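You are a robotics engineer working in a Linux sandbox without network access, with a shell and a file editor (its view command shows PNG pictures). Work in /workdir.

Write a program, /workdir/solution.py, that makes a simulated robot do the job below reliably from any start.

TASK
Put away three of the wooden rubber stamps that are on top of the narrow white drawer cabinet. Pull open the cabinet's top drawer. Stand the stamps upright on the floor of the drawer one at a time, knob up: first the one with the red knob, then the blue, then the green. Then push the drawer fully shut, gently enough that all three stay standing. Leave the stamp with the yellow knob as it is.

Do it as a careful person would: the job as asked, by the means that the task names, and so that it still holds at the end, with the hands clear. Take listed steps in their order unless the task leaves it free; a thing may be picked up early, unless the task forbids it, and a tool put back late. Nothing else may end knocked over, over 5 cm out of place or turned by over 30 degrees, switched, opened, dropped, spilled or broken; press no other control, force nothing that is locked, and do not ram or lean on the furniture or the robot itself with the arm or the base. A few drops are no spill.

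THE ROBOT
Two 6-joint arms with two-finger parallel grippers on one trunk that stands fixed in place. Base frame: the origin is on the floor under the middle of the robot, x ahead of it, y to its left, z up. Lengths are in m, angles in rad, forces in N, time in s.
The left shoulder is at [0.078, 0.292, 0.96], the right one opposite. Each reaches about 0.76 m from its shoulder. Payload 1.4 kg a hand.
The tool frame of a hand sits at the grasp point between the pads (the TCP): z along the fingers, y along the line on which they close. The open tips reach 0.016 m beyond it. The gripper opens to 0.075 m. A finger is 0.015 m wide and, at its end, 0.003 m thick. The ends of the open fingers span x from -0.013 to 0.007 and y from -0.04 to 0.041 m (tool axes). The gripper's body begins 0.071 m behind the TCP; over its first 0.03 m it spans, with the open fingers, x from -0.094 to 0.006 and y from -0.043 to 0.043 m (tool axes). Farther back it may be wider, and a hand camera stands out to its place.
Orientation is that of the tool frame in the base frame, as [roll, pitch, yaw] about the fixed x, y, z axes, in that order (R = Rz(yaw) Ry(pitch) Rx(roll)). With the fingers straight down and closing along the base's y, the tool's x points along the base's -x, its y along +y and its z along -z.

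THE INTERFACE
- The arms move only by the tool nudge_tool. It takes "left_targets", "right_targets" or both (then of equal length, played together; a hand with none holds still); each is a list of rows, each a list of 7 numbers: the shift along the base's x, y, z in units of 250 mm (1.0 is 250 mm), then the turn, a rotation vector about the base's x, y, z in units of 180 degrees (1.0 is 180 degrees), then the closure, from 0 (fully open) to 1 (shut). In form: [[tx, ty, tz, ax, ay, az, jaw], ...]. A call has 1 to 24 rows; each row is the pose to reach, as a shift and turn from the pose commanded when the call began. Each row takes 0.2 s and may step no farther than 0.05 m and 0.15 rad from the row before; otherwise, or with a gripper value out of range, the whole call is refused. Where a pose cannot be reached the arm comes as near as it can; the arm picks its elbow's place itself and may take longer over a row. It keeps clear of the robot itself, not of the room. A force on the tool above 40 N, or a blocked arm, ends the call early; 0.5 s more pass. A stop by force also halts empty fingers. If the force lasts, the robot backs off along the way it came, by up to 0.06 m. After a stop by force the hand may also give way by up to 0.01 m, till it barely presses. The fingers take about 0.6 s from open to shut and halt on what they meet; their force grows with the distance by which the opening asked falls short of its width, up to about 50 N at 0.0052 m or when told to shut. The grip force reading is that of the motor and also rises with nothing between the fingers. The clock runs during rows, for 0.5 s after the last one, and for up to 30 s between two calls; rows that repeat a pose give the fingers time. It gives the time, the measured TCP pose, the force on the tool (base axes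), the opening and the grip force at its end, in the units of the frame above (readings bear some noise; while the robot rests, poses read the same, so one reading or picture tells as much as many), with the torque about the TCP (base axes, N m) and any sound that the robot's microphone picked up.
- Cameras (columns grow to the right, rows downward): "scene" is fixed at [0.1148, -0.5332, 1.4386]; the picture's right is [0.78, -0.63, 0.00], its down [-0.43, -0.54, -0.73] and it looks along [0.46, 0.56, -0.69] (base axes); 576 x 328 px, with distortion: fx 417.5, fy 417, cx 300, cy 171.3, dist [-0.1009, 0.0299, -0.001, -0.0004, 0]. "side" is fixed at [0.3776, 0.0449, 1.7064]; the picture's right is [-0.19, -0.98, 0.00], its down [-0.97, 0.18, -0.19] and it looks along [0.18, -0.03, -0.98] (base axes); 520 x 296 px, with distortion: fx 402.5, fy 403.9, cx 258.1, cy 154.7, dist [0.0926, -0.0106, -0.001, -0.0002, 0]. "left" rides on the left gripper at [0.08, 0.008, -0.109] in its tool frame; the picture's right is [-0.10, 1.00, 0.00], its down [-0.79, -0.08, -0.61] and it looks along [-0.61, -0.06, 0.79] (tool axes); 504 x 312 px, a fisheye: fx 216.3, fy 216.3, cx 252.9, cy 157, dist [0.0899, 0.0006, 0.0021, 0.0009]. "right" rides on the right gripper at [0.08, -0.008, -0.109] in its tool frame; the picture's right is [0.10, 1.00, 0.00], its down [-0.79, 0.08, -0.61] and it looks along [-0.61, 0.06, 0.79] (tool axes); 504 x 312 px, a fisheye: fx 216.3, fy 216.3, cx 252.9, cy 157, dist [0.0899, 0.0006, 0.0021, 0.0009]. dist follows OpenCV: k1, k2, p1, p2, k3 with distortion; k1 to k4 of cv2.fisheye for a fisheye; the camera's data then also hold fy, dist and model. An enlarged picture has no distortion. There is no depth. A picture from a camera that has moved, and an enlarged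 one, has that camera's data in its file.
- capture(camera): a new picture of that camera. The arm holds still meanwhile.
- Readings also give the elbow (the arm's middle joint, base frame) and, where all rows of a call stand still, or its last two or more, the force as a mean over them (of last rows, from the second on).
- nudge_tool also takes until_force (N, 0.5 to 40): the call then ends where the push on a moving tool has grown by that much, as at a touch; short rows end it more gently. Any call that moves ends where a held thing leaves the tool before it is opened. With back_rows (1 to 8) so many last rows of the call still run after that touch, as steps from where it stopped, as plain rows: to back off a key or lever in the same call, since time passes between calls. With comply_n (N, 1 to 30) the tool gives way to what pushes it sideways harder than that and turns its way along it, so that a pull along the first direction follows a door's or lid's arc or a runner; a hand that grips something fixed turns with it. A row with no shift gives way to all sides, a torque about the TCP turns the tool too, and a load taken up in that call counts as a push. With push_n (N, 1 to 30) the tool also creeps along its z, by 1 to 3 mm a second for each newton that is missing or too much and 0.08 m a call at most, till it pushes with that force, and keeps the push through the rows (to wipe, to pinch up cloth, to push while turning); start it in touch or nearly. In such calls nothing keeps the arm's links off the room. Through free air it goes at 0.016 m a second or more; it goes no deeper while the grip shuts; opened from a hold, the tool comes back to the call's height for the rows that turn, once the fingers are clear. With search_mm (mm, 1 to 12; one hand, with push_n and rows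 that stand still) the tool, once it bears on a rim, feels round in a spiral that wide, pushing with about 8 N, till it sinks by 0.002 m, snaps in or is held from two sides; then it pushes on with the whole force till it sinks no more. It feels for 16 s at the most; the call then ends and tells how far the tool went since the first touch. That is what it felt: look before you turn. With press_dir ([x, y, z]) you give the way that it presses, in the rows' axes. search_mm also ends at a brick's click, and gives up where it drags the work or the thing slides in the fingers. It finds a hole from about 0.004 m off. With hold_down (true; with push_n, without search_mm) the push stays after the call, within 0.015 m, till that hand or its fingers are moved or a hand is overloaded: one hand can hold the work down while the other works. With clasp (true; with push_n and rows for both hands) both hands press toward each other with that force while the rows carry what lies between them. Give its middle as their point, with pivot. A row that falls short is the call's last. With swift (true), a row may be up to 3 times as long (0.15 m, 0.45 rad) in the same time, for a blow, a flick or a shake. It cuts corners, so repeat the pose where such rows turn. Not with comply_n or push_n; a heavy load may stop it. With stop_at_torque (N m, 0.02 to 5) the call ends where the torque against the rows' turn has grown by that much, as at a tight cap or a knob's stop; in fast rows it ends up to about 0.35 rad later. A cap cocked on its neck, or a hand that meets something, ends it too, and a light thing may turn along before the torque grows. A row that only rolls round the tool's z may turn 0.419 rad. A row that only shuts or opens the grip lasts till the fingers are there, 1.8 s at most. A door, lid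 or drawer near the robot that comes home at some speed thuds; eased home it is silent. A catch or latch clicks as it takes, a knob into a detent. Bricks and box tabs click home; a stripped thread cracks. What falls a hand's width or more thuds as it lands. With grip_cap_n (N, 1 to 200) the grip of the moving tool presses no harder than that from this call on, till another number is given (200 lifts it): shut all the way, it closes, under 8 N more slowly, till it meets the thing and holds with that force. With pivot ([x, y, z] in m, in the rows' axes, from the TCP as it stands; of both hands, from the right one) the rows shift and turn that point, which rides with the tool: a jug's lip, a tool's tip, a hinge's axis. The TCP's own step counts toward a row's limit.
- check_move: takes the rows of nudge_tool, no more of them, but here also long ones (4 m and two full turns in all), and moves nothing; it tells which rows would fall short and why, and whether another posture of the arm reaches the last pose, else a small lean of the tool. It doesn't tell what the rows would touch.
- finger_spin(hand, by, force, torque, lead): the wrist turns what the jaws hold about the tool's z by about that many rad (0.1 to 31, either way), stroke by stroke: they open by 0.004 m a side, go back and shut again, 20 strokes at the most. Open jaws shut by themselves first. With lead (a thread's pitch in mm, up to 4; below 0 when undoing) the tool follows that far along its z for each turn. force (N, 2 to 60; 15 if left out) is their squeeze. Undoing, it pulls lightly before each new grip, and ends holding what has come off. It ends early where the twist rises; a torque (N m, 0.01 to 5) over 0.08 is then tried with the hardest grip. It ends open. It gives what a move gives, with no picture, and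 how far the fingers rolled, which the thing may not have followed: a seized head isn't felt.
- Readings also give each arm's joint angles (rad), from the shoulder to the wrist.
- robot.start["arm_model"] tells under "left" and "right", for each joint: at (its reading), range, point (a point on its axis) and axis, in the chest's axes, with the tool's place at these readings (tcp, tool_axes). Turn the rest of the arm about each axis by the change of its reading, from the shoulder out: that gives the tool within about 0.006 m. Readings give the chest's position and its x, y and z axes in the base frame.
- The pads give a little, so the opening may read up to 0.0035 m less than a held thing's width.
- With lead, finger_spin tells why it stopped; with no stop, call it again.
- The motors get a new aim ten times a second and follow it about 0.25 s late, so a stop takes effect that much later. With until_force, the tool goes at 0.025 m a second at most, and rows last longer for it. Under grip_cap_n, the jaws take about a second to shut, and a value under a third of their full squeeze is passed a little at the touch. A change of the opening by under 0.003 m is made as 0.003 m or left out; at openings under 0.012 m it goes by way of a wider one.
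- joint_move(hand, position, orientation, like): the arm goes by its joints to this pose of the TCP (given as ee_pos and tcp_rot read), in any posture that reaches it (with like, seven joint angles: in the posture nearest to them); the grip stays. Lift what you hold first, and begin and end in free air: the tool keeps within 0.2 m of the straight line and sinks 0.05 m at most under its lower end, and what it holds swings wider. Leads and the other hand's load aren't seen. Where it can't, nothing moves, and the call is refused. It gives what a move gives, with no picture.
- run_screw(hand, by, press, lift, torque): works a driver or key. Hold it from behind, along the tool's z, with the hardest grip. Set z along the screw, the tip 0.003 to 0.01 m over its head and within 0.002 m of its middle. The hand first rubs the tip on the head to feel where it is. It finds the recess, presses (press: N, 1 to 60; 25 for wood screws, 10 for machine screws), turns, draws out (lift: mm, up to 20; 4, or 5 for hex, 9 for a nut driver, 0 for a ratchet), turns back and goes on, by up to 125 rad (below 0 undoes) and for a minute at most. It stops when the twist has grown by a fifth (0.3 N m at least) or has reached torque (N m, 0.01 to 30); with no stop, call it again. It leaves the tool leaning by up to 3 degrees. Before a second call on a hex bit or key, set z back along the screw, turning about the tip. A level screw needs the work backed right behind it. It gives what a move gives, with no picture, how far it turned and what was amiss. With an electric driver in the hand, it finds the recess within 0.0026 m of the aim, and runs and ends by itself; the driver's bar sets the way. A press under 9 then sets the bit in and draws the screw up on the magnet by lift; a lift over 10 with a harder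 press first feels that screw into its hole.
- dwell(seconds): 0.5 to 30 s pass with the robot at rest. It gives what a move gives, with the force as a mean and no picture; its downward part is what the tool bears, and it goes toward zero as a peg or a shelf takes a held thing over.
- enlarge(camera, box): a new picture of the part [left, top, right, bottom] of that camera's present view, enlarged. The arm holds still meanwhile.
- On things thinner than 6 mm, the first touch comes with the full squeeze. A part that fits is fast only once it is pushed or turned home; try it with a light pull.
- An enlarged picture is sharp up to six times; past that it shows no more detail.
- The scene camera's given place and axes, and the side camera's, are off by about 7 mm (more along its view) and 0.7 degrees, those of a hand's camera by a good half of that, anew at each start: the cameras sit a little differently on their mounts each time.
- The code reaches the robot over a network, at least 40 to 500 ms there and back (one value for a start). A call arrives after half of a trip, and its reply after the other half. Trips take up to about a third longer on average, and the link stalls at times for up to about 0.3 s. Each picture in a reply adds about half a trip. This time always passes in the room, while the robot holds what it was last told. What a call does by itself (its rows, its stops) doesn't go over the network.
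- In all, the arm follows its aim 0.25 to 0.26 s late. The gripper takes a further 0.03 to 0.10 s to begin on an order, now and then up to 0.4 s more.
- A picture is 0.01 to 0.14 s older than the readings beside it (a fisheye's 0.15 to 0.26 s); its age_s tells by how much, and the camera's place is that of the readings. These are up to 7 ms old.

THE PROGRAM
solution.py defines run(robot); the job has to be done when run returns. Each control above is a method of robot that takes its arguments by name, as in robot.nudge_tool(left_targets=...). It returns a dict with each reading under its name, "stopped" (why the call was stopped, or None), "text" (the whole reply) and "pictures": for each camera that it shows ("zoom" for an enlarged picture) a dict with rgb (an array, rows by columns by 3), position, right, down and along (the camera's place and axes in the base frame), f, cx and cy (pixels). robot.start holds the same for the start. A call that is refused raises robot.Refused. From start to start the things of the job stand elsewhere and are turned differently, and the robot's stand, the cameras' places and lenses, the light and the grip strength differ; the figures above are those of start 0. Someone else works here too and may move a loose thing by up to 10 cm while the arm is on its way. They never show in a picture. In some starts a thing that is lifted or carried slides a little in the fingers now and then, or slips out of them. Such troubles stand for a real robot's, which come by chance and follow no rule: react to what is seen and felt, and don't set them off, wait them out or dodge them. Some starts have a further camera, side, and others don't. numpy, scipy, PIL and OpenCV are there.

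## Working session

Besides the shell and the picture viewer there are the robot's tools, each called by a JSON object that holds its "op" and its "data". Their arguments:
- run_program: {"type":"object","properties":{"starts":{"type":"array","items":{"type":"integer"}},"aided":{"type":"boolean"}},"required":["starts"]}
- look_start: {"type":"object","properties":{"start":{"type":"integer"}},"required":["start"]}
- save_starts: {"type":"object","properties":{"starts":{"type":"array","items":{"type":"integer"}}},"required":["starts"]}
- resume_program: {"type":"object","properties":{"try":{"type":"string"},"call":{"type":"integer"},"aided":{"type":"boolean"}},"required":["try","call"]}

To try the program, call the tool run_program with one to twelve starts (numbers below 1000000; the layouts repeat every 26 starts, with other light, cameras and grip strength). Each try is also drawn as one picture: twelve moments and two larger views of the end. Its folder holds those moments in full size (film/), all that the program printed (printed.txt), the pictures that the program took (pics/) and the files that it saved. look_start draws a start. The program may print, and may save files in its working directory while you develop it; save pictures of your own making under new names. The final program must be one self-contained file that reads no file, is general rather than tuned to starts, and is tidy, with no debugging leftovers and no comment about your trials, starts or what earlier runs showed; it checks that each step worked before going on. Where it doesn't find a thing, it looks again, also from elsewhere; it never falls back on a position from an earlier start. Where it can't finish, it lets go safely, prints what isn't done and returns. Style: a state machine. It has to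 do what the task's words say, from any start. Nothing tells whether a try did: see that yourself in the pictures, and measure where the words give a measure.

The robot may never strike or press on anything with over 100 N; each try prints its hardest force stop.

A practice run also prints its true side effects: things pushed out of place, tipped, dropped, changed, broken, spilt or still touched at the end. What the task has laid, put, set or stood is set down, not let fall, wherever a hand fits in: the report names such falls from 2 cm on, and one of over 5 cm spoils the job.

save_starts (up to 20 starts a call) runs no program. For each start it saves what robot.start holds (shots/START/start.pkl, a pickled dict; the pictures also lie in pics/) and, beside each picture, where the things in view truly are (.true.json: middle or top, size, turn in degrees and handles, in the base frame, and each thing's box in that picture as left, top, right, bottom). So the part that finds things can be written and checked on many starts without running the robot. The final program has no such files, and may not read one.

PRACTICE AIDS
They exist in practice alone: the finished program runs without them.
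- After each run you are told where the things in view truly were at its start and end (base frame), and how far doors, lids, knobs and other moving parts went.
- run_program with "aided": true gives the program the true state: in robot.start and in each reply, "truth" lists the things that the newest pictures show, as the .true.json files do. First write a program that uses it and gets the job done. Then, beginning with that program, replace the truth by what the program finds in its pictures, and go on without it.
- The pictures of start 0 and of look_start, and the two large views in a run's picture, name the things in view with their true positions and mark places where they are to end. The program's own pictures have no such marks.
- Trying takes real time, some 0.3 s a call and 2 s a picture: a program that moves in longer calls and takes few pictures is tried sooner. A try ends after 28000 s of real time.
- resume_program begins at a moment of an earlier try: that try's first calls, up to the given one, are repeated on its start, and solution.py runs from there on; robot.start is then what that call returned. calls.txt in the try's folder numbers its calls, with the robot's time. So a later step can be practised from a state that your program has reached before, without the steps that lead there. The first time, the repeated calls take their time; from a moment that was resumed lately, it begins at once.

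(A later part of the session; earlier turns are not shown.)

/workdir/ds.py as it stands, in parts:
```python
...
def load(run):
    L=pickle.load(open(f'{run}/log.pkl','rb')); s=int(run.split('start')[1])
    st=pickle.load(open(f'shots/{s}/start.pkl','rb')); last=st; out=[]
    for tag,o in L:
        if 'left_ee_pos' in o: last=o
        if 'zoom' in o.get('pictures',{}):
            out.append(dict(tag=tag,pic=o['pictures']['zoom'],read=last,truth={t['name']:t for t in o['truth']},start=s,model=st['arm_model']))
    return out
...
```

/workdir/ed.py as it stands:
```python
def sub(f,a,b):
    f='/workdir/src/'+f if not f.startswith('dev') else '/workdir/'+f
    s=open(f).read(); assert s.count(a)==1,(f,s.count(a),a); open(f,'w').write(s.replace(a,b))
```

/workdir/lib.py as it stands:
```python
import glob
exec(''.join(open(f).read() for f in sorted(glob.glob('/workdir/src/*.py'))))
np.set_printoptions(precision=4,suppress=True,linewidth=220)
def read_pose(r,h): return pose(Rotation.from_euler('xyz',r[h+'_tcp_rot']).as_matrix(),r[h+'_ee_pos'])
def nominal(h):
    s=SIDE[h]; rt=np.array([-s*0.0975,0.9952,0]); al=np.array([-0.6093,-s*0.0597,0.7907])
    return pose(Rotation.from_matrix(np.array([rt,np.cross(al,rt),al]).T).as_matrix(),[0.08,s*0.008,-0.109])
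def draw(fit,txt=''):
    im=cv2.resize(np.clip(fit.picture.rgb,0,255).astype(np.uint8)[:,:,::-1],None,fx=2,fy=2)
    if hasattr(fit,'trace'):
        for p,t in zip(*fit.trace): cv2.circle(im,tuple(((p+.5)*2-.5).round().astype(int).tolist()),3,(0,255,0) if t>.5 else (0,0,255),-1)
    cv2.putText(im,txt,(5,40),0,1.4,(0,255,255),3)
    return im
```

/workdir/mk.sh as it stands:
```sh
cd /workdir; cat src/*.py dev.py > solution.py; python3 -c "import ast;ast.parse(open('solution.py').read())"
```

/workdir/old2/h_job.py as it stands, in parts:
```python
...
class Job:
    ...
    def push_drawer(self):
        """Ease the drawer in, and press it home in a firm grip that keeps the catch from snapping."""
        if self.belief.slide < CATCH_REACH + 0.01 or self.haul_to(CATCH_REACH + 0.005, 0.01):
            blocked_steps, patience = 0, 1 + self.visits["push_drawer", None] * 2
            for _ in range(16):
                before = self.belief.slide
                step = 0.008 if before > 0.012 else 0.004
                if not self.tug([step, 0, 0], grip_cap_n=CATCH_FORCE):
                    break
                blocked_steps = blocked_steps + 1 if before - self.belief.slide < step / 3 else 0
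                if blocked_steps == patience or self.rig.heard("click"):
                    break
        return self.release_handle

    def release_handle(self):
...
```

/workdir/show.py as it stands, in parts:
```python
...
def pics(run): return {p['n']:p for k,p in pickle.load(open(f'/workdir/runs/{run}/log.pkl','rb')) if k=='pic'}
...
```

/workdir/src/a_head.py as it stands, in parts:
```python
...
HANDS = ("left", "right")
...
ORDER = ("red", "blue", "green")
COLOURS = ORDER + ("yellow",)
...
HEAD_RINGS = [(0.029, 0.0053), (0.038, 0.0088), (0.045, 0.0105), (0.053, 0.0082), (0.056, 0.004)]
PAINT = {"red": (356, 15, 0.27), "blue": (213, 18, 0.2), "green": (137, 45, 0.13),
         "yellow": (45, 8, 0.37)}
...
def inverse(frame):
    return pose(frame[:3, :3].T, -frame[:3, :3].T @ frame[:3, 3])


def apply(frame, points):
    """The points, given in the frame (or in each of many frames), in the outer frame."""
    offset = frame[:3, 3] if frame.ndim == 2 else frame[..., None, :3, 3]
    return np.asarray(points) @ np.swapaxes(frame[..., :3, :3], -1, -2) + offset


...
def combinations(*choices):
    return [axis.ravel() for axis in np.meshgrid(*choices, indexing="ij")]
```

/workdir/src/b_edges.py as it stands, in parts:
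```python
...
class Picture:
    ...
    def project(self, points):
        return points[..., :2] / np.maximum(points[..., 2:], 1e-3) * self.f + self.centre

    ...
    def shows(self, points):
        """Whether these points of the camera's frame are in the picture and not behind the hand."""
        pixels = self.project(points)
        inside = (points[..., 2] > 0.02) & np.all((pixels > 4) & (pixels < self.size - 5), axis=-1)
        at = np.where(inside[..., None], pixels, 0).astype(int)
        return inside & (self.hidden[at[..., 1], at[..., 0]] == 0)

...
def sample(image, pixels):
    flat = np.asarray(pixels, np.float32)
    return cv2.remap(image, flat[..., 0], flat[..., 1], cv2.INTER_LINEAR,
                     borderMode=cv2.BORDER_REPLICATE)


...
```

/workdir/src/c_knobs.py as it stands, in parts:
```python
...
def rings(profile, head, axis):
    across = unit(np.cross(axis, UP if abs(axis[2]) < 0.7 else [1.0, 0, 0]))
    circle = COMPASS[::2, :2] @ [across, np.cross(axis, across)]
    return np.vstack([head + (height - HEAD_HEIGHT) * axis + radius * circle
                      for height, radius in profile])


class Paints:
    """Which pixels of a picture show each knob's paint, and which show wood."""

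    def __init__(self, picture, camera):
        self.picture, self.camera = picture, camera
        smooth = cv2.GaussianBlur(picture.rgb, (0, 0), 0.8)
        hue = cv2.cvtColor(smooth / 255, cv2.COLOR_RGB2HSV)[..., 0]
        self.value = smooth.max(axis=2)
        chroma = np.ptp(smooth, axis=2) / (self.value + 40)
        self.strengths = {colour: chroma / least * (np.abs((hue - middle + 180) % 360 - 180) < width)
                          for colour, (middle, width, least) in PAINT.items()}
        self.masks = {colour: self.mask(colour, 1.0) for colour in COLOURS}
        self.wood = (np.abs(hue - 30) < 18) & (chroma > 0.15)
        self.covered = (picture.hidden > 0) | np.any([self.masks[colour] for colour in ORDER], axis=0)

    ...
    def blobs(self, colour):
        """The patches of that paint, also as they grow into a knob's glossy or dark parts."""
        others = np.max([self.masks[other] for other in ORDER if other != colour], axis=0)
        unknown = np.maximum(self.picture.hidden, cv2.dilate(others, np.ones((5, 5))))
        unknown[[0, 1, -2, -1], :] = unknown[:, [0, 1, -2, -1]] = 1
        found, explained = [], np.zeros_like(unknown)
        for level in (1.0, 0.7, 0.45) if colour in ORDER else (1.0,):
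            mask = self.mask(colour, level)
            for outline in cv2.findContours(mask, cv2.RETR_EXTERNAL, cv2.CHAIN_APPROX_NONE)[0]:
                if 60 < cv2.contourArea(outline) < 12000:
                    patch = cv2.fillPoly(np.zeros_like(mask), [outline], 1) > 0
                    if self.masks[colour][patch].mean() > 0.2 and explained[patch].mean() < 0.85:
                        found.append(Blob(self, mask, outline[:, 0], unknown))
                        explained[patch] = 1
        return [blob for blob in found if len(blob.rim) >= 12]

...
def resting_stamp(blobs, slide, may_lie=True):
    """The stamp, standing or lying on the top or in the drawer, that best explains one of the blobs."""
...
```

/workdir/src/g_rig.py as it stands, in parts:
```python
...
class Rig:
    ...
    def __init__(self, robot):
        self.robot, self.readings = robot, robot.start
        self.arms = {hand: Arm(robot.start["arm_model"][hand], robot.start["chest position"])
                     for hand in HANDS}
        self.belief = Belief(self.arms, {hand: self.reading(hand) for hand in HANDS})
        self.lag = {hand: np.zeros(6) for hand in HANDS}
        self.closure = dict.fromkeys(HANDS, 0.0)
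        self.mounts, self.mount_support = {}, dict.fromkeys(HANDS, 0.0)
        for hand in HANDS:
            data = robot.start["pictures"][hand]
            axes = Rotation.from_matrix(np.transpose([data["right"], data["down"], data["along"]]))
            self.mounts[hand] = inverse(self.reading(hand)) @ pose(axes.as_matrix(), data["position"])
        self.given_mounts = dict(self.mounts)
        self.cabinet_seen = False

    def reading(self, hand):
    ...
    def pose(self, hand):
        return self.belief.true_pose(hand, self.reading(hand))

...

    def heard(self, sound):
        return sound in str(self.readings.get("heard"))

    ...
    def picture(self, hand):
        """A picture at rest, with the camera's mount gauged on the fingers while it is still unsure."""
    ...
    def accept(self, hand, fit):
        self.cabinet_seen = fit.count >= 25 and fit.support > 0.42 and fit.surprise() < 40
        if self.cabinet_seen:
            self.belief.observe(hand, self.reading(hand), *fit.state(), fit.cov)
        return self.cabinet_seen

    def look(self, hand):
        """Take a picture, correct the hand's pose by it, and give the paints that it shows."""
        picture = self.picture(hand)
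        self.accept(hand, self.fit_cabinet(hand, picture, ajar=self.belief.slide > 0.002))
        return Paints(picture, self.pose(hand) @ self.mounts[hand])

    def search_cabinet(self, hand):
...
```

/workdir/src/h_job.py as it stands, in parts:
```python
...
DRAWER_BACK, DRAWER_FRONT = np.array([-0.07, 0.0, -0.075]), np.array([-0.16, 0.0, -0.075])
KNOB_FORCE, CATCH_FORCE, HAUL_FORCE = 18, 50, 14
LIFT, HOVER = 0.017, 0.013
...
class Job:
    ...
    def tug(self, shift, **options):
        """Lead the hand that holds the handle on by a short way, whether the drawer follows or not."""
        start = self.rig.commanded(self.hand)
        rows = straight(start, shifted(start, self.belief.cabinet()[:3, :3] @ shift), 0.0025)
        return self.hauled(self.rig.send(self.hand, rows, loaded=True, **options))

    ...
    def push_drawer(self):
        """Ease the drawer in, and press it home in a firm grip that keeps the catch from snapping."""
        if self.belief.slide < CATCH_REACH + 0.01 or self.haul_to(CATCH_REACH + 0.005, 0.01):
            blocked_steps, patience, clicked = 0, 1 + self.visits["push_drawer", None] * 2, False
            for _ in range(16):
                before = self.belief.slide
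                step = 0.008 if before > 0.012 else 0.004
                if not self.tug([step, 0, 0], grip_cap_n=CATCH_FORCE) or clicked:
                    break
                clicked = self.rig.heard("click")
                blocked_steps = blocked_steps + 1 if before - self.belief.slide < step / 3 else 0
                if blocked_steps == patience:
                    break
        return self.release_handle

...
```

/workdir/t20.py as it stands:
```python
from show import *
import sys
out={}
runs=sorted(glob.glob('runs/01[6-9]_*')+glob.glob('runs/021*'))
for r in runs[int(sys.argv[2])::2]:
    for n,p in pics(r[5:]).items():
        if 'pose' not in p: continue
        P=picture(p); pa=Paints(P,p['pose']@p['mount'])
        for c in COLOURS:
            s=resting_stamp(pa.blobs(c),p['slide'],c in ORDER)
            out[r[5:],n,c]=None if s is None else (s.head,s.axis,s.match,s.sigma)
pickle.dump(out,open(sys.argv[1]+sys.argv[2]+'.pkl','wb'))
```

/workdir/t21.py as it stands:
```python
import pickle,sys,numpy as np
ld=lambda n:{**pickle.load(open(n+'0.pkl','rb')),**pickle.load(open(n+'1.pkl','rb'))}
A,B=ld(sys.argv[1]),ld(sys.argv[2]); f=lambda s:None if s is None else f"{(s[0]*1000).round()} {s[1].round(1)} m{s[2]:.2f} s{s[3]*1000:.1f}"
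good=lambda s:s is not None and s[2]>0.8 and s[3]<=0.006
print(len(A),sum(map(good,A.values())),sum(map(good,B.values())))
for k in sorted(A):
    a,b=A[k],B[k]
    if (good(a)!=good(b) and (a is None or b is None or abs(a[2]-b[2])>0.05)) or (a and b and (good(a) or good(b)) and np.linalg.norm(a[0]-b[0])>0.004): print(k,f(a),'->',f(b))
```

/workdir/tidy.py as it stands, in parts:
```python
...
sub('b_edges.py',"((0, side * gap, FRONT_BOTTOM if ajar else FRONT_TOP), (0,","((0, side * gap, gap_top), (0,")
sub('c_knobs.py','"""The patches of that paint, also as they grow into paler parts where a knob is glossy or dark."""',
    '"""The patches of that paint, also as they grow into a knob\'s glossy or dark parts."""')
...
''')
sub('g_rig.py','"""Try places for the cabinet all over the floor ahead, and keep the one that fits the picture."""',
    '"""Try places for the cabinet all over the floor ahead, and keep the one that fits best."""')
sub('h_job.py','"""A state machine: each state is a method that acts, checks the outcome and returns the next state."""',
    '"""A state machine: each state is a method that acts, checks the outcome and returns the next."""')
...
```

```bash
cd /workdir; sed -i "s|runs=sorted(glob.glob('runs/01\[6-9\]_\*')+glob.glob('runs/021\*'))|runs=sorted(glob.glob('runs/01[5-9]_*')+glob.glob('runs/02[12456789]*'))|" t20.py; cp t20.py t20old.py
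export OMP_NUM_THREADS=1; time (timeout 570 python3 t20old.py reg_old 0 & timeout 570 python3 t20old.py reg_old 1; wait); ls -la reg_old*
```

```text
-rw-r--r-- 1 agent agent 239980 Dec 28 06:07 reg_old0.pkl
-rw-r--r-- 1 agent agent 209869 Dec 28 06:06 reg_old1.pkl
real	2m27.681s
user	4m27.249s
sys	0m1.436s
```

```bash
cd /workdir; cat > e2.py <<'E'
from ed import sub
sub('c_knobs.py','''class Paints:
    """Which pixels of a picture show each knob's paint, and which show wood."""

    def __init__(self, picture, camera):
        self.picture, self.camera = picture, camera
        smooth = cv2.GaussianBlur(picture.rgb, (0, 0), 0.8)
''','''def colour_cast(picture, camera, last_cast):
    """The tint of the light as the cabinet's white top shows it; the last one if it hardly shows."""
    x, y = combinations(np.linspace(0.01, 0.3, 30), np.linspace(-0.13, 0.13, 27))
    local = apply(inverse(camera), np.c_[x, y, np.zeros(len(x))])
    colours = sample(picture.rgb, picture.project(local)[None])[0]
    colours = colours[picture.shows(local) & (colours.max(axis=1) < 250) & (colours.min(axis=1) > 60)]
    if len(colours) < 80:
        return last_cast
    return np.clip(np.median(colours / colours.mean(axis=1, keepdims=True), axis=0), 0.8, 1.2)


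class Paints:
    """Which pixels of a picture show each knob's paint, and which show wood."""

    def __init__(self, picture, camera, cast):
        self.picture, self.camera = picture, camera
        smooth = cv2.GaussianBlur(picture.rgb / np.float32(cast), (0, 0), 0.8)
''')
sub('g_rig.py','''        return Paints(picture, self.pose(hand) @ self.mounts[hand])
''','''        camera = self.pose(hand) @ self.mounts[hand]
        self.casts[hand] = colour_cast(picture, camera, self.casts[hand])
        return Paints(picture, camera, self.casts[hand])
''')
sub('g_rig.py','''        self.given_mounts = dict(self.mounts)
''','''        self.given_mounts = dict(self.mounts)
        self.casts = dict.fromkeys(HANDS, np.ones(3))
''')
E
python3 e2.py
cat > t25.py <<'E'
from show import *
import sys
runs=sorted(glob.glob('runs/01[5-8]_*')+glob.glob('runs/02[2456789]*'))
R=[]
for r in runs:
    casts=dict.fromkeys(HANDS,np.ones(3)); out={h:[] for h in HANDS}
    for n,p in pics(r[5:]).items():
        if 'pose' not in p: continue
        P=picture(p); h=p['hand']; c=colour_cast(P,p['pose']@p['mount'],casts[h])
        if c is not casts[h]: out[h].append(np.log(c[2]/c[0]))
        casts[h]=c
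    print(r[5:].ljust(16),*[f"{h[0]} n{len(v)} {np.percentile(v,[0,50,100]).round(2)}" for h,v in out.items() if v])
E
python3 t25.py
```

```text
015_start19      l n10 [-0.12  0.    0.01] r n10 [-0.09  0.03  0.04]
015_start20      l n10 [-0.03  0.06  0.08] r n10 [-0.04  0.02  0.04]
015_start21      l n10 [-0.07  0.04  0.05] r n10 [-0.08  0.06  0.08]
015_start22      l n14 [-0.11 -0.02  0.02] r n5 [0.01 0.02 0.03]
015_start23      l n15 [-0.08 -0.01  0.  ] r n5 [-0.02  0.    0.03]
015_start24      l n5 [0.02 0.03 0.03] r n15 [-0.11  0.06  0.07]
015_start25      l n12 [0.04 0.11 0.11] r n10 [0.01 0.09 0.1 ]
015_start27      l n15 [-0.05  0.03  0.03] r n5 [0.06 0.08 0.1 ]
016_start1007    l n10 [-0.03  0.02  0.07] r n10 [0.08 0.18 0.19]
016_start104     r n5 [-0.04 -0.04 -0.02]
016_start20019   l n12 [-0.12 -0.08 -0.01] r n9 [-0.09 -0.03 -0.02]
016_start28      r n20 [-0.03  0.05  0.07]
016_start300121  l n10 [-0.    0.05  0.06] r n10 [-0.1   0.01  0.02]
016_start33      l n15 [-0.24 -0.02  0.  ] r n5 [-0.11 -0.    0.03]
016_start5013    l n10 [-0.16  0.01  0.05] r n10 [-0.14  0.01  0.03]
016_start654321  l n15 [0.01 0.07 0.08] r n5 [-0.02 -0.01  0.  ]
016_start77777   l n10 [-0.12  0.05  0.05] r n10 [0.03 0.05 0.07]
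016_start999001  l n10 [-0.06  0.    0.02] r n10 [-0.03 -0.01  0.01]
017_start104     l n12 [-0.24 -0.07 -0.06] r n10 [-0.15 -0.04 -0.02]
017_start130     l n10 [-0.15 -0.09 -0.07] r n13 [-0.14 -0.05 -0.02]
017_start156     l n13 [-0.16 -0.07 -0.06] r n10 [-0.06  0.03  0.04]
017_start41      l n5 [0.01 0.03 0.03] r n15 [-0.07  0.1   0.11]
018_start130     l n10 [-0.14 -0.09 -0.07] r n10 [-0.12 -0.05 -0.03]
018_start156     l n5 [-0.2  -0.07 -0.06] r n15 [-0.07  0.03  0.06]
018_start182     l n10 [-0.06  0.03  0.04] r n10 [-0.04  0.07  0.08]
018_start42      l n15 [-0.11 -0.03 -0.01] r n5 [-0.02  0.    0.03]
018_start43      r n20 [0.   0.14 0.15]
022_start13      l n17 [-0.12 -0.05 -0.03] r n5 [-0.03 -0.01  0.  ]
022_start14      l n17 [-0.13 -0.02  0.  ] r n5 [-0.11  0.01  0.02]
022_start16      l n21 [0.   0.09 0.1 ] r n5 [-0.02  0.1   0.11]
024_start47      l n10 [-0.14 -0.01  0.01] r n10 [-0.11  0.01  0.02]
024_start555     l n5 [0.04 0.1  0.19] r n19 [0.05 0.21 0.23]
```

```bash
cd /workdir; cat > e3.py <<'E'
from ed import sub
s=open('src/c_knobs.py').read(); a=s.index('def colour_cast'); b=s.index('class Paints')
open('src/c_knobs.py','w').write(s[:a]+'''def tints_of_top(picture, camera):
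    """The light's colour at many points of the cabinet's white top, each scaled to a mean of 1."""
    x, y = combinations(np.linspace(0.01, 0.3, 30), np.linspace(-0.13, 0.13, 27))
    local = apply(inverse(camera), np.c_[x, y, np.zeros(len(x))])
    colours = sample(picture.rgb, picture.project(local)[None])[0]
    colours = colours[picture.shows(local) & (colours.min(axis=1) > 80) & (colours.max(axis=1) < 250)]
    return colours / colours.mean(axis=1, keepdims=True)


'''+s[b:])
sub('c_knobs.py','''    def __init__(self, picture, camera, cast):
        self.picture, self.camera = picture, camera
        smooth = cv2.GaussianBlur(picture.rgb / np.float32(cast), (0, 0), 0.8)
''','''    def __init__(self, picture, camera, tint):
        self.picture, self.camera = picture, camera
        smooth = cv2.GaussianBlur(picture.rgb / tint.astype(np.float32), (0, 0), 0.8)
''')
sub('g_rig.py','''        self.casts[hand] = colour_cast(picture, camera, self.casts[hand])
        return Paints(picture, camera, self.casts[hand])
''','''        if self.cabinet_seen:
            self.tints[hand] = np.vstack([self.tints[hand], tints_of_top(picture, camera)])
        return Paints(picture, camera, np.median(self.tints[hand], axis=0))
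''')
sub('g_rig.py','''        self.casts = dict.fromkeys(HANDS, np.ones(3))
''','''        self.tints = {hand: np.ones((1, 3)) for hand in HANDS}
''')
E
python3 e3.py
cat > t20.py <<'E'
from show import *
import sys
out={}
runs=sorted(glob.glob('runs/01[5-9]_*')+glob.glob('runs/02[12456789]*')+glob.glob('runs/03*'))
for r in [r for r in runs if glob.glob(r+'/log.pkl')][int(sys.argv[2])::2]:
    T={h:np.ones((1,3)) for h in HANDS}
    for n,p in pics(r[5:]).items():
        if 'pose' not in p: continue
        P=picture(p); h=p['hand']; cam=p['pose']@p['mount']; T[h]=np.vstack([T[h],tints_of_top(P,cam)]); pa=Paints(P,cam,np.median(T[h],axis=0))
        for c in COLOURS:
            s=resting_stamp(pa.blobs(c),p['slide'],c in ORDER)
            out[r[5:],n,c]=None if s is None else (s.head,s.axis,s.match,s.sigma)
pickle.dump(out,open(sys.argv[1]+sys.argv[2]+'.pkl','wb'))
E
export OMP_NUM_THREADS=1; time (timeout 570 python3 t20.py reg_new 0 & timeout 570 python3 t20.py reg_new 1; wait); python3 t21.py reg_old reg_new | cut -c1-170
```

```text
4412 1970 2028
('015_start19', 59, 'yellow') None -> [172.  -0.  46.] [-0.  0.  1.] m0.94 s5.3
('015_start22', 39, 'yellow') [161.  -2.  46.] [ 0. -0.  1.] m0.82 s5.7 -> None
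('015_start25', 32, 'green') None -> [ 92. -85.  45.] [-0. -0.  1.] m0.92 s3.2
('015_start27', 60, 'yellow') [153.  -0.  45.] [ 0. -0.  1.] m0.93 s4.1 -> [159.  -2.  44.] [ 0. -0.  1.] m0.80 s5.4
('015_start27', 87, 'yellow') [158.  -0.  46.] [-0.  0.  1.] m0.80 s5.9 -> [158.  -0.  46.] [-0.  0.  1.] m0.86 s5.9
('016_start20019', 36, 'yellow') [163.  -2.  45.] [-0.  0.  1.] m0.77 s3.5 -> [161.  -1.  45.] [0. 0. 1.] m0.92 s3.3
('016_start20019', 39, 'yellow') [167.  -3.  45.] [0. 0. 1.] m0.75 s5.1 -> [163.  -0.  45.] [0. 0. 1.] m0.86 s4.3
('016_start20019', 42, 'blue') [99. 45. 44.] [-0. -0.  1.] m0.87 s6.7 -> [94. 47. 45.] [-0. -0.  1.] m0.87 s4.6
('016_start20019', 60, 'yellow') None -> [166.  -2.  45.] [0. 0. 1.] m0.81 s5.1
('016_start20019', 63, 'blue') [103.  45.  46.] [-0. -0.  1.] m0.92 s3.3 -> [99. 46. 45.] [-0. -0.  1.] m0.94 s2.8
('016_start300121', 5, 'yellow') [160.   0.  45.] [-0. -0.  1.] m0.74 s3.6 -> [159.   0.  45.] [ 0. -0.  1.] m0.88 s3.6
('016_start300121', 7, 'yellow') [160.  -0.  45.] [-0.  0.  1.] m0.71 s3.6 -> [159.  -0.  45.] [ 0. -0.  1.] m0.91 s3.3
('016_start300121', 62, 'blue') [ 62. -43.  45.] [-0. -0.  1.] m0.90 s3.0 -> [ 66. -45.  46.] [-0. -0.  1.] m0.92 s3.1
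('016_start300121', 62, 'yellow') None -> [162.   1.  46.] [-0. -0.  1.] m0.90 s5.6
('016_start300121', 83, 'yellow') [166.   5.  45.] [ 0. -0.  1.] m0.80 s5.2 -> [161.   2.  45.] [ 0. -0.  1.] m0.91 s4.8
('016_start33', 30, 'yellow') [158.  -2.  45.] [-0.  0.  1.] m0.78 s2.8 -> [157.  -1.  45.] [0. 0. 1.] m0.91 s2.7
('016_start77777', 5, 'yellow') [166.  -0.  45.] [ 0. -0.  1.] m0.79 s3.7 -> [167.   0.  45.] [ 0. -0.  1.] m0.85 s3.7
('016_start77777', 60, 'blue') [84. -0. 46.] [-0. -0.  1.] m0.90 s3.5 -> None
('017_start104', 35, 'blue') [44. -4. 46.] [0. 0. 1.] m0.97 s5.0 -> [40. -0. 46.] [0. 0. 1.] m0.97 s4.9
('017_start104', 41, 'blue') [ 59. -18.  45.] [0. 0. 1.] m0.89 s6.6 -> [38.  3. 45.] [0. 0. 1.] m0.99 s3.6
('017_start104', 74, 'green') [ 54. -68.  46.] [-0.  0.  1.] m0.83 s4.3 -> [ 54. -68.  46.] [-0. -0.  1.] m0.74 s4.4
('017_start130', 30, 'yellow') [229.  -1.  45.] [-0. -0.  1.] m0.80 s4.4 -> [228.  -1.  45.] [-0. -0.  1.] m0.94 s4.0
('017_start130', 58, 'green') [ 58. -71.  45.] [-0. -0.  1.] m0.94 s4.9 -> [ 54. -68.  46.] [0. 0. 1.] m0.97 s4.9
('017_start130', 61, 'green') [ 60. -73.  46.] [0. 0. 1.] m0.82 s4.5 -> [ 55. -68.  46.] [-0. -0.  1.] m0.90 s4.1
('017_start156', 32, 'yellow') None -> [230.  -2.  45.] [-0.  0.  1.] m0.90 s4.1
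('017_start156', 57, 'yellow') [231.  -1.  45.] [-0.  0.  1.] m0.76 s5.0 -> [226.  -0.  45.] [ 0. -0.  1.] m0.91 s4.4
('017_start156', 60, 'blue') [39.  2. 45.] [ 0. -0.  1.] m0.95 s3.5 -> [35.  4. 45.] [-0. -0.  1.] m0.97 s3.3
('017_start156', 64, 'blue') [46. -1. 47.] [-0. -0.  1.] m0.72 s3.1 -> [43.  0. 47.] [-0. -0.  1.] m0.90 s2.8
('017_start156', 75, 'green') [ 60. -73.  46.] [-0. -0.  1.] m0.92 s4.3 -> [ 55. -69.  46.] [-0. -0.  1.] m0.91 s4.2
('017_start41', 59, 'yellow') [160.   0.  45.] [ 0. -0.  1.] m0.92 s3.6 -> [166.  -1.  45.] [-0.  0.  1.] m0.82 s4.1
('017_start41', 62, 'yellow') [167.  -2.  45.] [0. 0. 1.] m0.84 s5.4 -> [170.  -3.  45.] [0. 0. 1.] m0.70 s6.0
('017_start41', 101, 'blue') [-82.   1. -59.] [-0.  0.  1.] m0.85 s2.1 -> [-80.   2. -59.] [-0. -0.  1.] m0.79 s2.0
('018_start130', 8, 'yellow') [229.   0.  45.] [-0. -0.  1.] m0.90 s4.5 -> None
('018_start130', 39, 'yellow') [228.  -1.  45.] [-0.  0.  1.] m0.73 s4.4 -> [226.  -0.  45.] [-0. -0.  1.] m0.91 s4.1
('018_start130', 78, 'green') [ 58. -74.  47.] [0. 0. 1.] m0.92 s4.3 -> [ 54. -70.  47.] [-0. -0.  1.] m0.96 s4.2
('018_start130', 128, 'blue') [-111.  -25.  -58.] [-0.  0.  1.] m0.83 s3.6 -> None
('018_start156', 38, 'yellow') [230.  -2.  45.] [-0.  0.  1.] m0.75 s4.5 -> [227.  -1.  45.] [0. 0. 1.] m0.90 s4.1
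('018_start182', 8, 'yellow') [226.   0.  45.] [ 0. -0.  1.] m0.83 s4.5 -> None
('018_start182', 75, 'green') [ 54. -69.  46.] [-0. -0.  1.] m0.91 s5.4 -> [ 62. -77.  46.] [-0. -0.  1.] m0.87 s8.0
('018_start42', 8, 'yellow') [171.   0.  45.] [ 0. -0.  1.] m0.76 s3.9 -> [173.   0.  45.] [ 0. -0.  1.] m0.81 s3.9
('018_start43', 49, 'yellow') [170.  -1.  45.] [-0. -0.  1.] m0.86 s6.2 -> [162.  -1.  45.] [-0. -0.  1.] m0.91 s5.8
('019_start1', 8, 'yellow') [149.  -1.  45.] [ 0. -0.  1.] m0.79 s3.4 -> [151.  -0.  45.] [ 0. -0.  1.] m0.89 s3.4
('019_start2', 16, 'blue') None -> [ 24. -37.  45.] [ 0. -0.  1.] m0.97 s2.8
('019_start4', 104, 'yellow') [151.  -0.  45.] [-0. -0.  1.] m0.94 s2.6 -> [152.  -1.  45.] [-0.  0.  1.] m0.79 s2.7
('019_start5', 85, 'yellow') [201.  45.  45.] [-0.  0.  1.] m0.87 s2.5 -> None
('019_start6', 40, 'yellow') [161.  -1.  45.] [-0. -0.  1.] m0.77 s3.0 -> [160.  -1.  45.] [0. 0. 1.] m0.85 s2.9
('021_start10', 48, 'blue') [100. -13.  45.] [-0. -0.  1.] m0.85 s3.9 -> [ 99. -13.  45.] [-0. -0.  1.] m0.79 s3.9
('021_start10', 74, 'blue') [128. -25.  47.] [-0. -0.  1.] m0.78 s4.8 -> [126. -24.  46.] [-0. -0.  1.] m0.85 s4.7
('021_start10', 89, 'blue') [ 31. -27.  12.] [-1.  -0.2 -0.1] m0.99 s5.0 -> [ 39. -27.  13.] [-1.  -0.2 -0.1] m0.97 s5.6
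('021_start11', 87, 'yellow') [167.  -0.  45.] [-0. -0.  1.] m0.86 s2.7 -> [167.  -1.  45.] [-0.  0.  1.] m0.75 s2.7
('021_start12', 58, 'yellow') [147.  -2.  45.] [-0. -0.  1.] m0.73 s2.8 -> [146.  -1.  45.] [ 0. -0.  1.] m0.82 s2.7
('021_start7', 38, 'yellow') [156.   0.  45.] [ 0. -0.  1.] m0.88 s2.6 -> [157.  -0.  45.] [-0.  0.  1.] m0.71 s2.7
('021_start8', 44, 'yellow') None -> [142.  -1.  45.] [-0. -0.  1.] m0.87 s3.6
('021_start8', 68, 'yellow') [147.  -4.  45.] [ 0. -0.  1.] m0.69 s6.2 -> [138.  -0.  45.] [-0. -0.  1.] m0.91 s5.9
('021_start8', 71, 'yellow') None -> [140.  -1.  45.] [ 0. -0.  1.] m0.85 s3.1
('021_start8', 75, 'yellow') None -> [140.  -1.  45.] [0. 0. 1.] m0.87 s3.7
('021_start8', 91, 'yellow') None -> [140.  -1.  45.] [ 0. -0.  1.] m0.90 s3.1
('021_start8', 95, 'yellow') None -> [140.  -1.  45.] [0. 0. 1.] m0.86 s3.8
('021_start8', 99, 'yellow') None -> [148.  -4.  45.] [ 0. -0.  1.] m0.81 s5.8
('021_start8', 120, 'yellow') [154.   3.  45.] [-0.  0.  1.] m0.72 s6.2 -> [143.   3.  46.] [ 0. -0.  1.] m0.94 s4.4
('021_start8', 124, 'yellow') None -> [143.   3.  46.] [ 0. -0.  1.] m0.92 s5.3
('021_start9', 39, 'yellow') [142.  -1.  45.] [-0.  0.  1.] m0.72 s3.3 -> [142.  -1.  45.] [0. 0. 1.] m0.86 s3.1
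('021_start9', 43, 'yellow') None -> [147.  -2.  45.] [-0.  0.  1.] m0.84 s4.4
('021_start9', 58, 'yellow') [143.  -1.  45.] [-0.  0.  1.] m0.73 s3.2 -> [143.  -1.  45.] [-0.  0.  1.] m0.82 s3.1
('021_start9', 62, 'yellow') [145.  -1.  45.] [-0. -0.  1.] m0.73 s4.8 -> [144.  -1.  45.] [-0. -0.  1.] m0.82 s4.7
('022_start13', 110, 'green') [ 118. -107.   46.] [-0. -0.  1.] m0.82 s4.8 -> [ 107. -103.   46.] [-0. -0.  1.] m0.92 s2.9
('022_start14', 107, 'green') [108. -57.  46.] [-0. -0.  1.] m0.90 s3.8 -> [102. -55.  46.] [-0. -0.  1.] m0.95 s2.9
('022_start16', 8, 'yellow') [170.  -1.  45.] [ 0. -0.  1.] m0.79 s3.8 -> [172.  -0.  45.] [-0. -0.  1.] m0.86 s3.8
('024_start555', 8, 'blue') None -> [ 81. -58.  46.] [-0.  0.  1.] m0.92 s3.0
('024_start555', 8, 'red') [64. 67. 10.] [ 0.9  0.5 -0. ] m0.84 s3.5 -> [34. 51. 45.] [-0.  0.  1.] m0.96 s2.9
('024_start555', 8, 'yellow') None -> [142.   0.  45.] [ 0. -0.  1.] m0.83 s3.5
('024_start555', 11, 'blue') None -> [ 80. -58.  45.] [-0.  0.  1.] m0.94 s2.4
('024_start555', 11, 'yellow') None -> [142.  -0.  45.] [ 0. -0.  1.] m0.87 s3.2
('024_start555', 14, 'blue') None -> [ 80. -58.  45.] [-0.  0.  1.] m0.93 s2.1
('024_start555', 14, 'yellow') None -> [143.   0.  45.] [ 0. -0.  1.] m0.87 s2.9
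('024_start555', 17, 'blue') None -> [ 80. -59.  45.] [-0.  0.  1.] m0.97 s2.7
('024_start555', 17, 'yellow') None -> [142.   0.  45.] [ 0. -0.  1.] m0.88 s3.3
('024_start555', 45, 'blue') None -> [ 79. -59.  45.] [0. 0. 1.] m0.96 s2.8
('024_start555', 49, 'blue') [ 78. -59.  46.] [0. 0. 1.] m0.73 s3.4 -> [ 79. -59.  45.] [ 0. -0.  1.] m0.96 s3.4
('024_start555', 49, 'yellow') [143.  -1.  45.] [-0.  0.  1.] m0.79 s3.9 -> [141.  -0.  45.] [ 0. -0.  1.] m0.88 s3.9
('024_start555', 75, 'blue') None -> [ 80. -58.  45.] [ 0. -0.  1.] m0.93 s2.1
('024_start555', 75, 'yellow') None -> [142.   0.  45.] [ 0. -0.  1.] m0.88 s2.7
('024_start555', 78, 'blue') None -> [ 80. -58.  45.] [-0.  0.  1.] m0.94 s2.6
('024_start555', 78, 'yellow') None -> [142.  -0.  45.] [ 0. -0.  1.] m0.89 s3.4
('024_start555', 84, 'blue') None -> [ 79. -58.  45.] [ 0. -0.  1.] m0.95 s1.9
('024_start555', 84, 'yellow') None -> [142.   0.  45.] [ 0. -0.  1.] m0.89 s2.5
('024_start555', 90, 'blue') None -> [ 81. -57.  46.] [0. 0. 1.] m0.94 s2.1
('024_start555', 90, 'yellow') None -> [143.   0.  45.] [ 0. -0.  1.] m0.86 s2.8
('024_start555', 93, 'blue') None -> [ 81. -57.  46.] [0. 0. 1.] m0.94 s2.2
('024_start555', 93, 'red') [-42.  60. -58.] [-0.  0.  1.] m0.80 s2.1 -> [-41.  60. -58.] [0. 0. 1.] m0.89 s2.1
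('024_start555', 93, 'yellow') None -> [143.   1.  45.] [ 0. -0.  1.] m0.86 s3.0
('024_start555', 96, 'blue') None -> [ 81. -57.  45.] [ 0. -0.  1.] m0.97 s3.1
('024_start555', 99, 'blue') None -> [ 80. -57.  45.] [0. 0. 1.] m0.93 s1.7
('024_start555', 99, 'yellow') None -> [142.   1.  45.] [ 0. -0.  1.] m0.86 s2.4
('024_start555', 105, 'blue') None -> [ 80. -58.  45.] [-0.  0.  1.] m0.94 s2.4
('024_start555', 105, 'yellow') None -> [142.  -0.  45.] [ 0. -0.  1.] m0.89 s3.1
('024_start555', 108, 'blue') None -> [ 80. -59.  46.] [0. 0. 1.] m0.95 s2.6
('024_start555', 108, 'yellow') None -> [142.  -0.  45.] [ 0. -0.  1.] m0.88 s3.2
('024_start555', 114, 'blue') None -> [ 80. -58.  45.] [ 0. -0.  1.] m0.94 s1.8
('024_start555', 114, 'yellow') None -> [143.   0.  45.] [ 0. -0.  1.] m0.86 s2.5
real	2m22.141s
user	4m3.783s
sys	0m2.122s
```

```bash
cd /workdir; cat > t26.py <<'E'
from show import *
import sys,collections
D={**pickle.load(open('reg_new0.pkl','rb')),**pickle.load(open('reg_new1.pkl','rb'))}
R=collections.defaultdict(list)
for r in sorted({k[0] for k in D}):
    T={h:np.ones((1,3)) for h in HANDS}
    for n,p in pics(r).items():
        if (r,n,'red') not in D: continue
        P=picture(p); h=p['hand']; cam=p['pose']@p['mount']; T[h]=np.vstack([T[h],tints_of_top(P,cam)])
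        sm=cv2.GaussianBlur(P.rgb/np.median(T[h],axis=0).astype(np.float32),(0,0),0.8); hue=cv2.cvtColor(sm/255,cv2.COLOR_RGB2HSV)[...,0]; ch=np.ptp(sm,axis=2)/(sm.max(2)+40)
        for c in COLOURS:
            s=D[r,n,c]
            if s is None or s[2]<0.75: continue
            px=P.project(apply(inverse(cam),rings(HEAD_RINGS,s[0],s[1]))); m=np.zeros(hue.shape,np.uint8); cv2.fillConvexPoly(m,cv2.convexHull(px.round().astype(np.int32)),1)
            inn=(cv2.erode(m,np.ones((5,5)))>0)&(P.hidden==0); out=(cv2.dilate(m,np.ones((17,17)))>0)&(cv2.dilate(m,np.ones((9,9)))==0)&(P.hidden==0)
            if inn.sum()<50: continue
            dh=(hue-PAINT[c][0]+180)%360-180; st=ch*(np.abs(dh)<PAINT[c][1])
            R[c,'top' if s[0][2]>0 else 'drawer'].append([*np.percentile(dh[inn],[10,90]),*np.percentile(ch[inn],[10,50]),np.percentile(st[out],85)])
for k,v in sorted(R.items()):
    v=np.array(v); print(k,len(v),PAINT[k[0]],'dh10',np.percentile(v[:,0],[1,50]).round(),'dh90',np.percentile(v[:,1],[50,99]).round(),'ch10',np.percentile(v[:,2],[1,10,50]).round(2),'ch50',np.percentile(v[:,3],[0,2,50]).round(2),'bg',np.percentile(v[:,4],[50,90,99,100]).round(2))
E
OMP_NUM_THREADS=2 python3 t26.py
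```

```text
('blue', 'drawer') 148 (213, 18, 0.2) dh10 [-6. -2.] dh90 [1. 7.] ch10 [0.12 0.19 0.28] ch50 [0.22 0.27 0.38] bg [0.02 0.06 0.29 0.3 ]
('blue', 'top') 442 (213, 18, 0.2) dh10 [-6. -2.] dh90 [1. 5.] ch10 [0.15 0.2  0.28] ch50 [0.19 0.22 0.36] bg [0.01 0.07 0.35 0.39]
('green', 'drawer') 41 (137, 45, 0.13) dh10 [-46. -26.] dh90 [2. 9.] ch10 [0.14 0.17 0.19] ch50 [0.14 0.17 0.23] bg [0.   0.   0.19 0.19]
('green', 'top') 558 (137, 45, 0.13) dh10 [-32.  -9.] dh90 [ 8. 22.] ch10 [0.13 0.17 0.2 ] ch50 [0.14 0.17 0.24] bg [0.   0.01 0.18 0.25]
('red', 'drawer') 274 (356, 15, 0.27) dh10 [-7. -2.] dh90 [ 6. 10.] ch10 [0.37 0.4  0.43] ch50 [0.42 0.43 0.48] bg [0.02 0.05 0.45 0.47]
('red', 'top') 288 (356, 15, 0.27) dh10 [-5.  0.] dh90 [ 5. 11.] ch10 [0.31 0.36 0.43] ch50 [0.37 0.4  0.46] bg [0.   0.   0.43 0.45]
('yellow', 'top') 579 (45, 8, 0.37) dh10 [-8. -6.] dh90 [-2. 63.] ch10 [0.26 0.42 0.45] ch50 [0.42 0.46 0.49] bg [0.04 0.09 0.45 0.5 ]
```

```bash
cd /workdir; cp reg_new0.pkl reg_old0.pkl; cp reg_new1.pkl reg_old1.pkl; sed -i 's/for level in (1.0, 0.7, 0.45) if/for level in (1.35, 1.0, 0.7, 0.45) if/' src/c_knobs.py
export OMP_NUM_THREADS=1; time (timeout 570 python3 t20.py reg_new 0 & timeout 570 python3 t20.py reg_new 1; wait); python3 t21.py reg_old reg_new | cut -c1-170 | head -50
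```

```text
4412 2028 2024
('015_start20', 13, 'red') [24. 73. 47.] [ 0. -0.  1.] m0.95 s4.6 -> [26. 78. 47.] [ 0. -0.  1.] m0.92 s5.2
('015_start21', 54, 'green') [ 24. -83.  46.] [-0.  0.  1.] m0.93 s3.5 -> [ 27. -86.  45.] [-0. -0.  1.] m0.90 s3.9
('015_start23', 10, 'blue') None -> [ 36. -17.  47.] [0. 0. 1.] m0.84 s5.4
('015_start23', 10, 'red') [93. 60. 46.] [-0.  0.  1.] m0.97 s5.9 -> [100.  67.  45.] [-0.  0.  1.] m0.95 s6.2
('015_start24', 13, 'red') [ 28. 100.  46.] [ 0. -0.  1.] m0.95 s5.2 -> [ 31. 105.  46.] [ 0. -0.  1.] m0.92 s6.0
('015_start25', 13, 'red') [32. 85. 46.] [-0. -0.  1.] m0.94 s4.9 -> [35. 89. 46.] [ 0. -0.  1.] m0.91 s5.4
('015_start27', 10, 'blue') [59.  4. 46.] [ 0. -0.  1.] m0.96 s3.7 -> [55.  2. 46.] [ 0. -0.  1.] m0.98 s3.6
('016_start20019', 48, 'red') None -> [ 14.  81. -59.] [ 0. -0.  1.] m0.80 s3.3
('016_start20019', 63, 'green') [ 96. -88.  46.] [-0.  0.  1.] m0.97 s4.7 -> [ 92. -83.  46.] [ 0. -0.  1.] m0.97 s4.8
('016_start300121', 12, 'red') [ 70. 124.  46.] [-0.  0.  1.] m0.95 s5.9 -> [ 76. 132.  46.] [ 0. -0.  1.] m0.91 s7.1
('016_start300121', 47, 'blue') [ 59. -43.  47.] [-0. -0.  1.] m0.90 s4.5 -> [ 55. -42.  46.] [-0. -0.  1.] m0.93 s4.5
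('016_start33', 82, 'green') None -> [  70. -131.   47.] [-0. -0.  1.] m0.80 s5.1
('016_start5013', 10, 'red') [35. 71. 47.] [-0.  0.  1.] m0.89 s5.1 -> [41. 80. 47.] [ 0. -0.  1.] m0.92 s6.2
('016_start5013', 36, 'red') [40. 70. 46.] [-0. -0.  1.] m0.97 s2.5 -> [47. 69. 45.] [-0.  0.  1.] m0.92 s3.1
('016_start654321', 11, 'blue') [77. 67. 45.] [ 0. -0.  1.] m0.97 s5.2 -> [81. 72. 45.] [-0.  0.  1.] m0.94 s5.7
('016_start654321', 13, 'red') [ 30. 119.  46.] [ 0. -0.  1.] m0.94 s5.7 -> [ 34. 128.  46.] [ 0. -0.  1.] m0.93 s6.3
('016_start654321', 65, 'blue') [ -6. -19. -58.] [0. 0. 1.] m0.72 s2.9 -> [ -6. -20. -58.] [0. 0. 1.] m0.81 s2.9
('016_start77777', 39, 'green') None -> [ 94. -67.  46.] [-0.  0.  1.] m0.97 s4.5
('017_start130', 10, 'blue') None -> [41. 14. 46.] [ 0. -0.  1.] m0.93 s3.7
('017_start156', 10, 'blue') [39. 12. 46.] [-0.  0.  1.] m0.97 s3.5 -> [42. 15. 46.] [ 0. -0.  1.] m0.95 s3.7
('018_start130', 15, 'blue') None -> [42. 16. 46.] [ 0. -0.  1.] m0.93 s3.7
('018_start156', 15, 'blue') [39. 12. 47.] [-0.  0.  1.] m0.97 s3.8 -> [42. 15. 46.] [-0. -0.  1.] m0.95 s3.9
('018_start42', 16, 'blue') [ 23. -14.  46.] [-0. -0.  1.] m0.95 s3.2 -> [ 20. -17.  46.] [-0. -0.  1.] m0.98 s3.0
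('019_start3', 75, 'red') None -> [ -3.  75. -59.] [ 0. -0.  1.] m0.85 s2.4
('019_start4', 74, 'green') [  35. -120.   46.] [-0. -0.  1.] m0.97 s3.9 -> [  38. -124.   45.] [ 0. -0.  1.] m0.95 s4.0
('019_start5', 16, 'blue') [77. 66. 45.] [-0.  0.  1.] m0.98 s5.2 -> [80. 70. 45.] [-0.  0.  1.] m0.96 s5.4
('019_start6', 227, 'blue') None -> [-196.  -41.  -94.] [-1.   0.3  0.1] m0.95 s1.4
('021_start11', 49, 'green') [ 96. -69.  46.] [-0.  0.  1.] m0.96 s4.6 -> [ 93. -65.  46.] [ 0. -0.  1.] m0.98 s4.5
('022_start14', 18, 'red') [39. 92. 46.] [-0. -0.  1.] m0.93 s5.0 -> [41. 95. 46.] [ 0. -0.  1.] m0.91 s5.4
('022_start14', 54, 'green') [ 99. -51.  47.] [-0.  0.  1.] m0.94 s5.7 -> [ 95. -50.  46.] [-0.  0.  1.] m0.94 s5.9
('022_start16', 18, 'red') [ 22. 129.  46.] [ 0. -0.  1.] m0.91 s5.8 -> [ 26. 137.  46.] [ 0. -0.  1.] m0.89 s6.2
('024_start47', 15, 'red') [38. 75. 46.] [ 0. -0.  1.] m0.89 s5.4 -> None
('024_start555', 61, 'red') None -> [ 12.  85. -58.] [0. 0. 1.] m0.82 s3.3
real	3m10.056s
user	5m25.720s
sys	0m2.072s
```

```bash
cd /workdir; sed -i 's/for level in (1.35, 1.0, 0.7, 0.45) if/for level in (1.0, 0.7, 0.45) if/' src/c_knobs.py; cp reg_old0.pkl reg_new0.pkl; cp reg_old1.pkl reg_new1.pkl
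cat > e4.py <<'E'
from ed import sub
sub('h_job.py','''            blocked_steps, patience, clicked = 0, 1 + self.visits["push_drawer", None] * 2, False
            for _ in range(16):
                before = self.belief.slide
                step = 0.008 if before > 0.012 else 0.004
                if not self.tug([step, 0, 0], grip_cap_n=CATCH_FORCE) or clicked:
                    break
                clicked = self.rig.heard("click")
                blocked_steps''','''            blocked_steps, patience = 0, 1 + self.visits["push_drawer", None] * 2
            for _ in range(20):
                before = self.belief.slide
                step = 0.008 if before > 0.014 else 0.003
                if not self.tug([step, 0, 0], grip_cap_n=CATCH_FORCE):
                    break
                if self.rig.heard("click"):
                    if self.rig.forward_push(self.hand) < HOME_FORCE:
                        self.tug([0.002, 0, 0])
                    break
                blocked_steps''')
sub('h_job.py','KNOB_FORCE, CATCH_FORCE, HAUL_FORCE = 18, 50, 14','KNOB_FORCE, CATCH_FORCE, HAUL_FORCE, HOME_FORCE = 18, 50, 14, 9')
sub('g_rig.py','''    def heard(self, sound):''','''    def forward_push(self, hand):
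        return -self.readings[hand + "_wrist_force"][0]

    def heard(self, sound):''')
E
python3 e4.py; sh mk.sh
```

```text
(no output)
```

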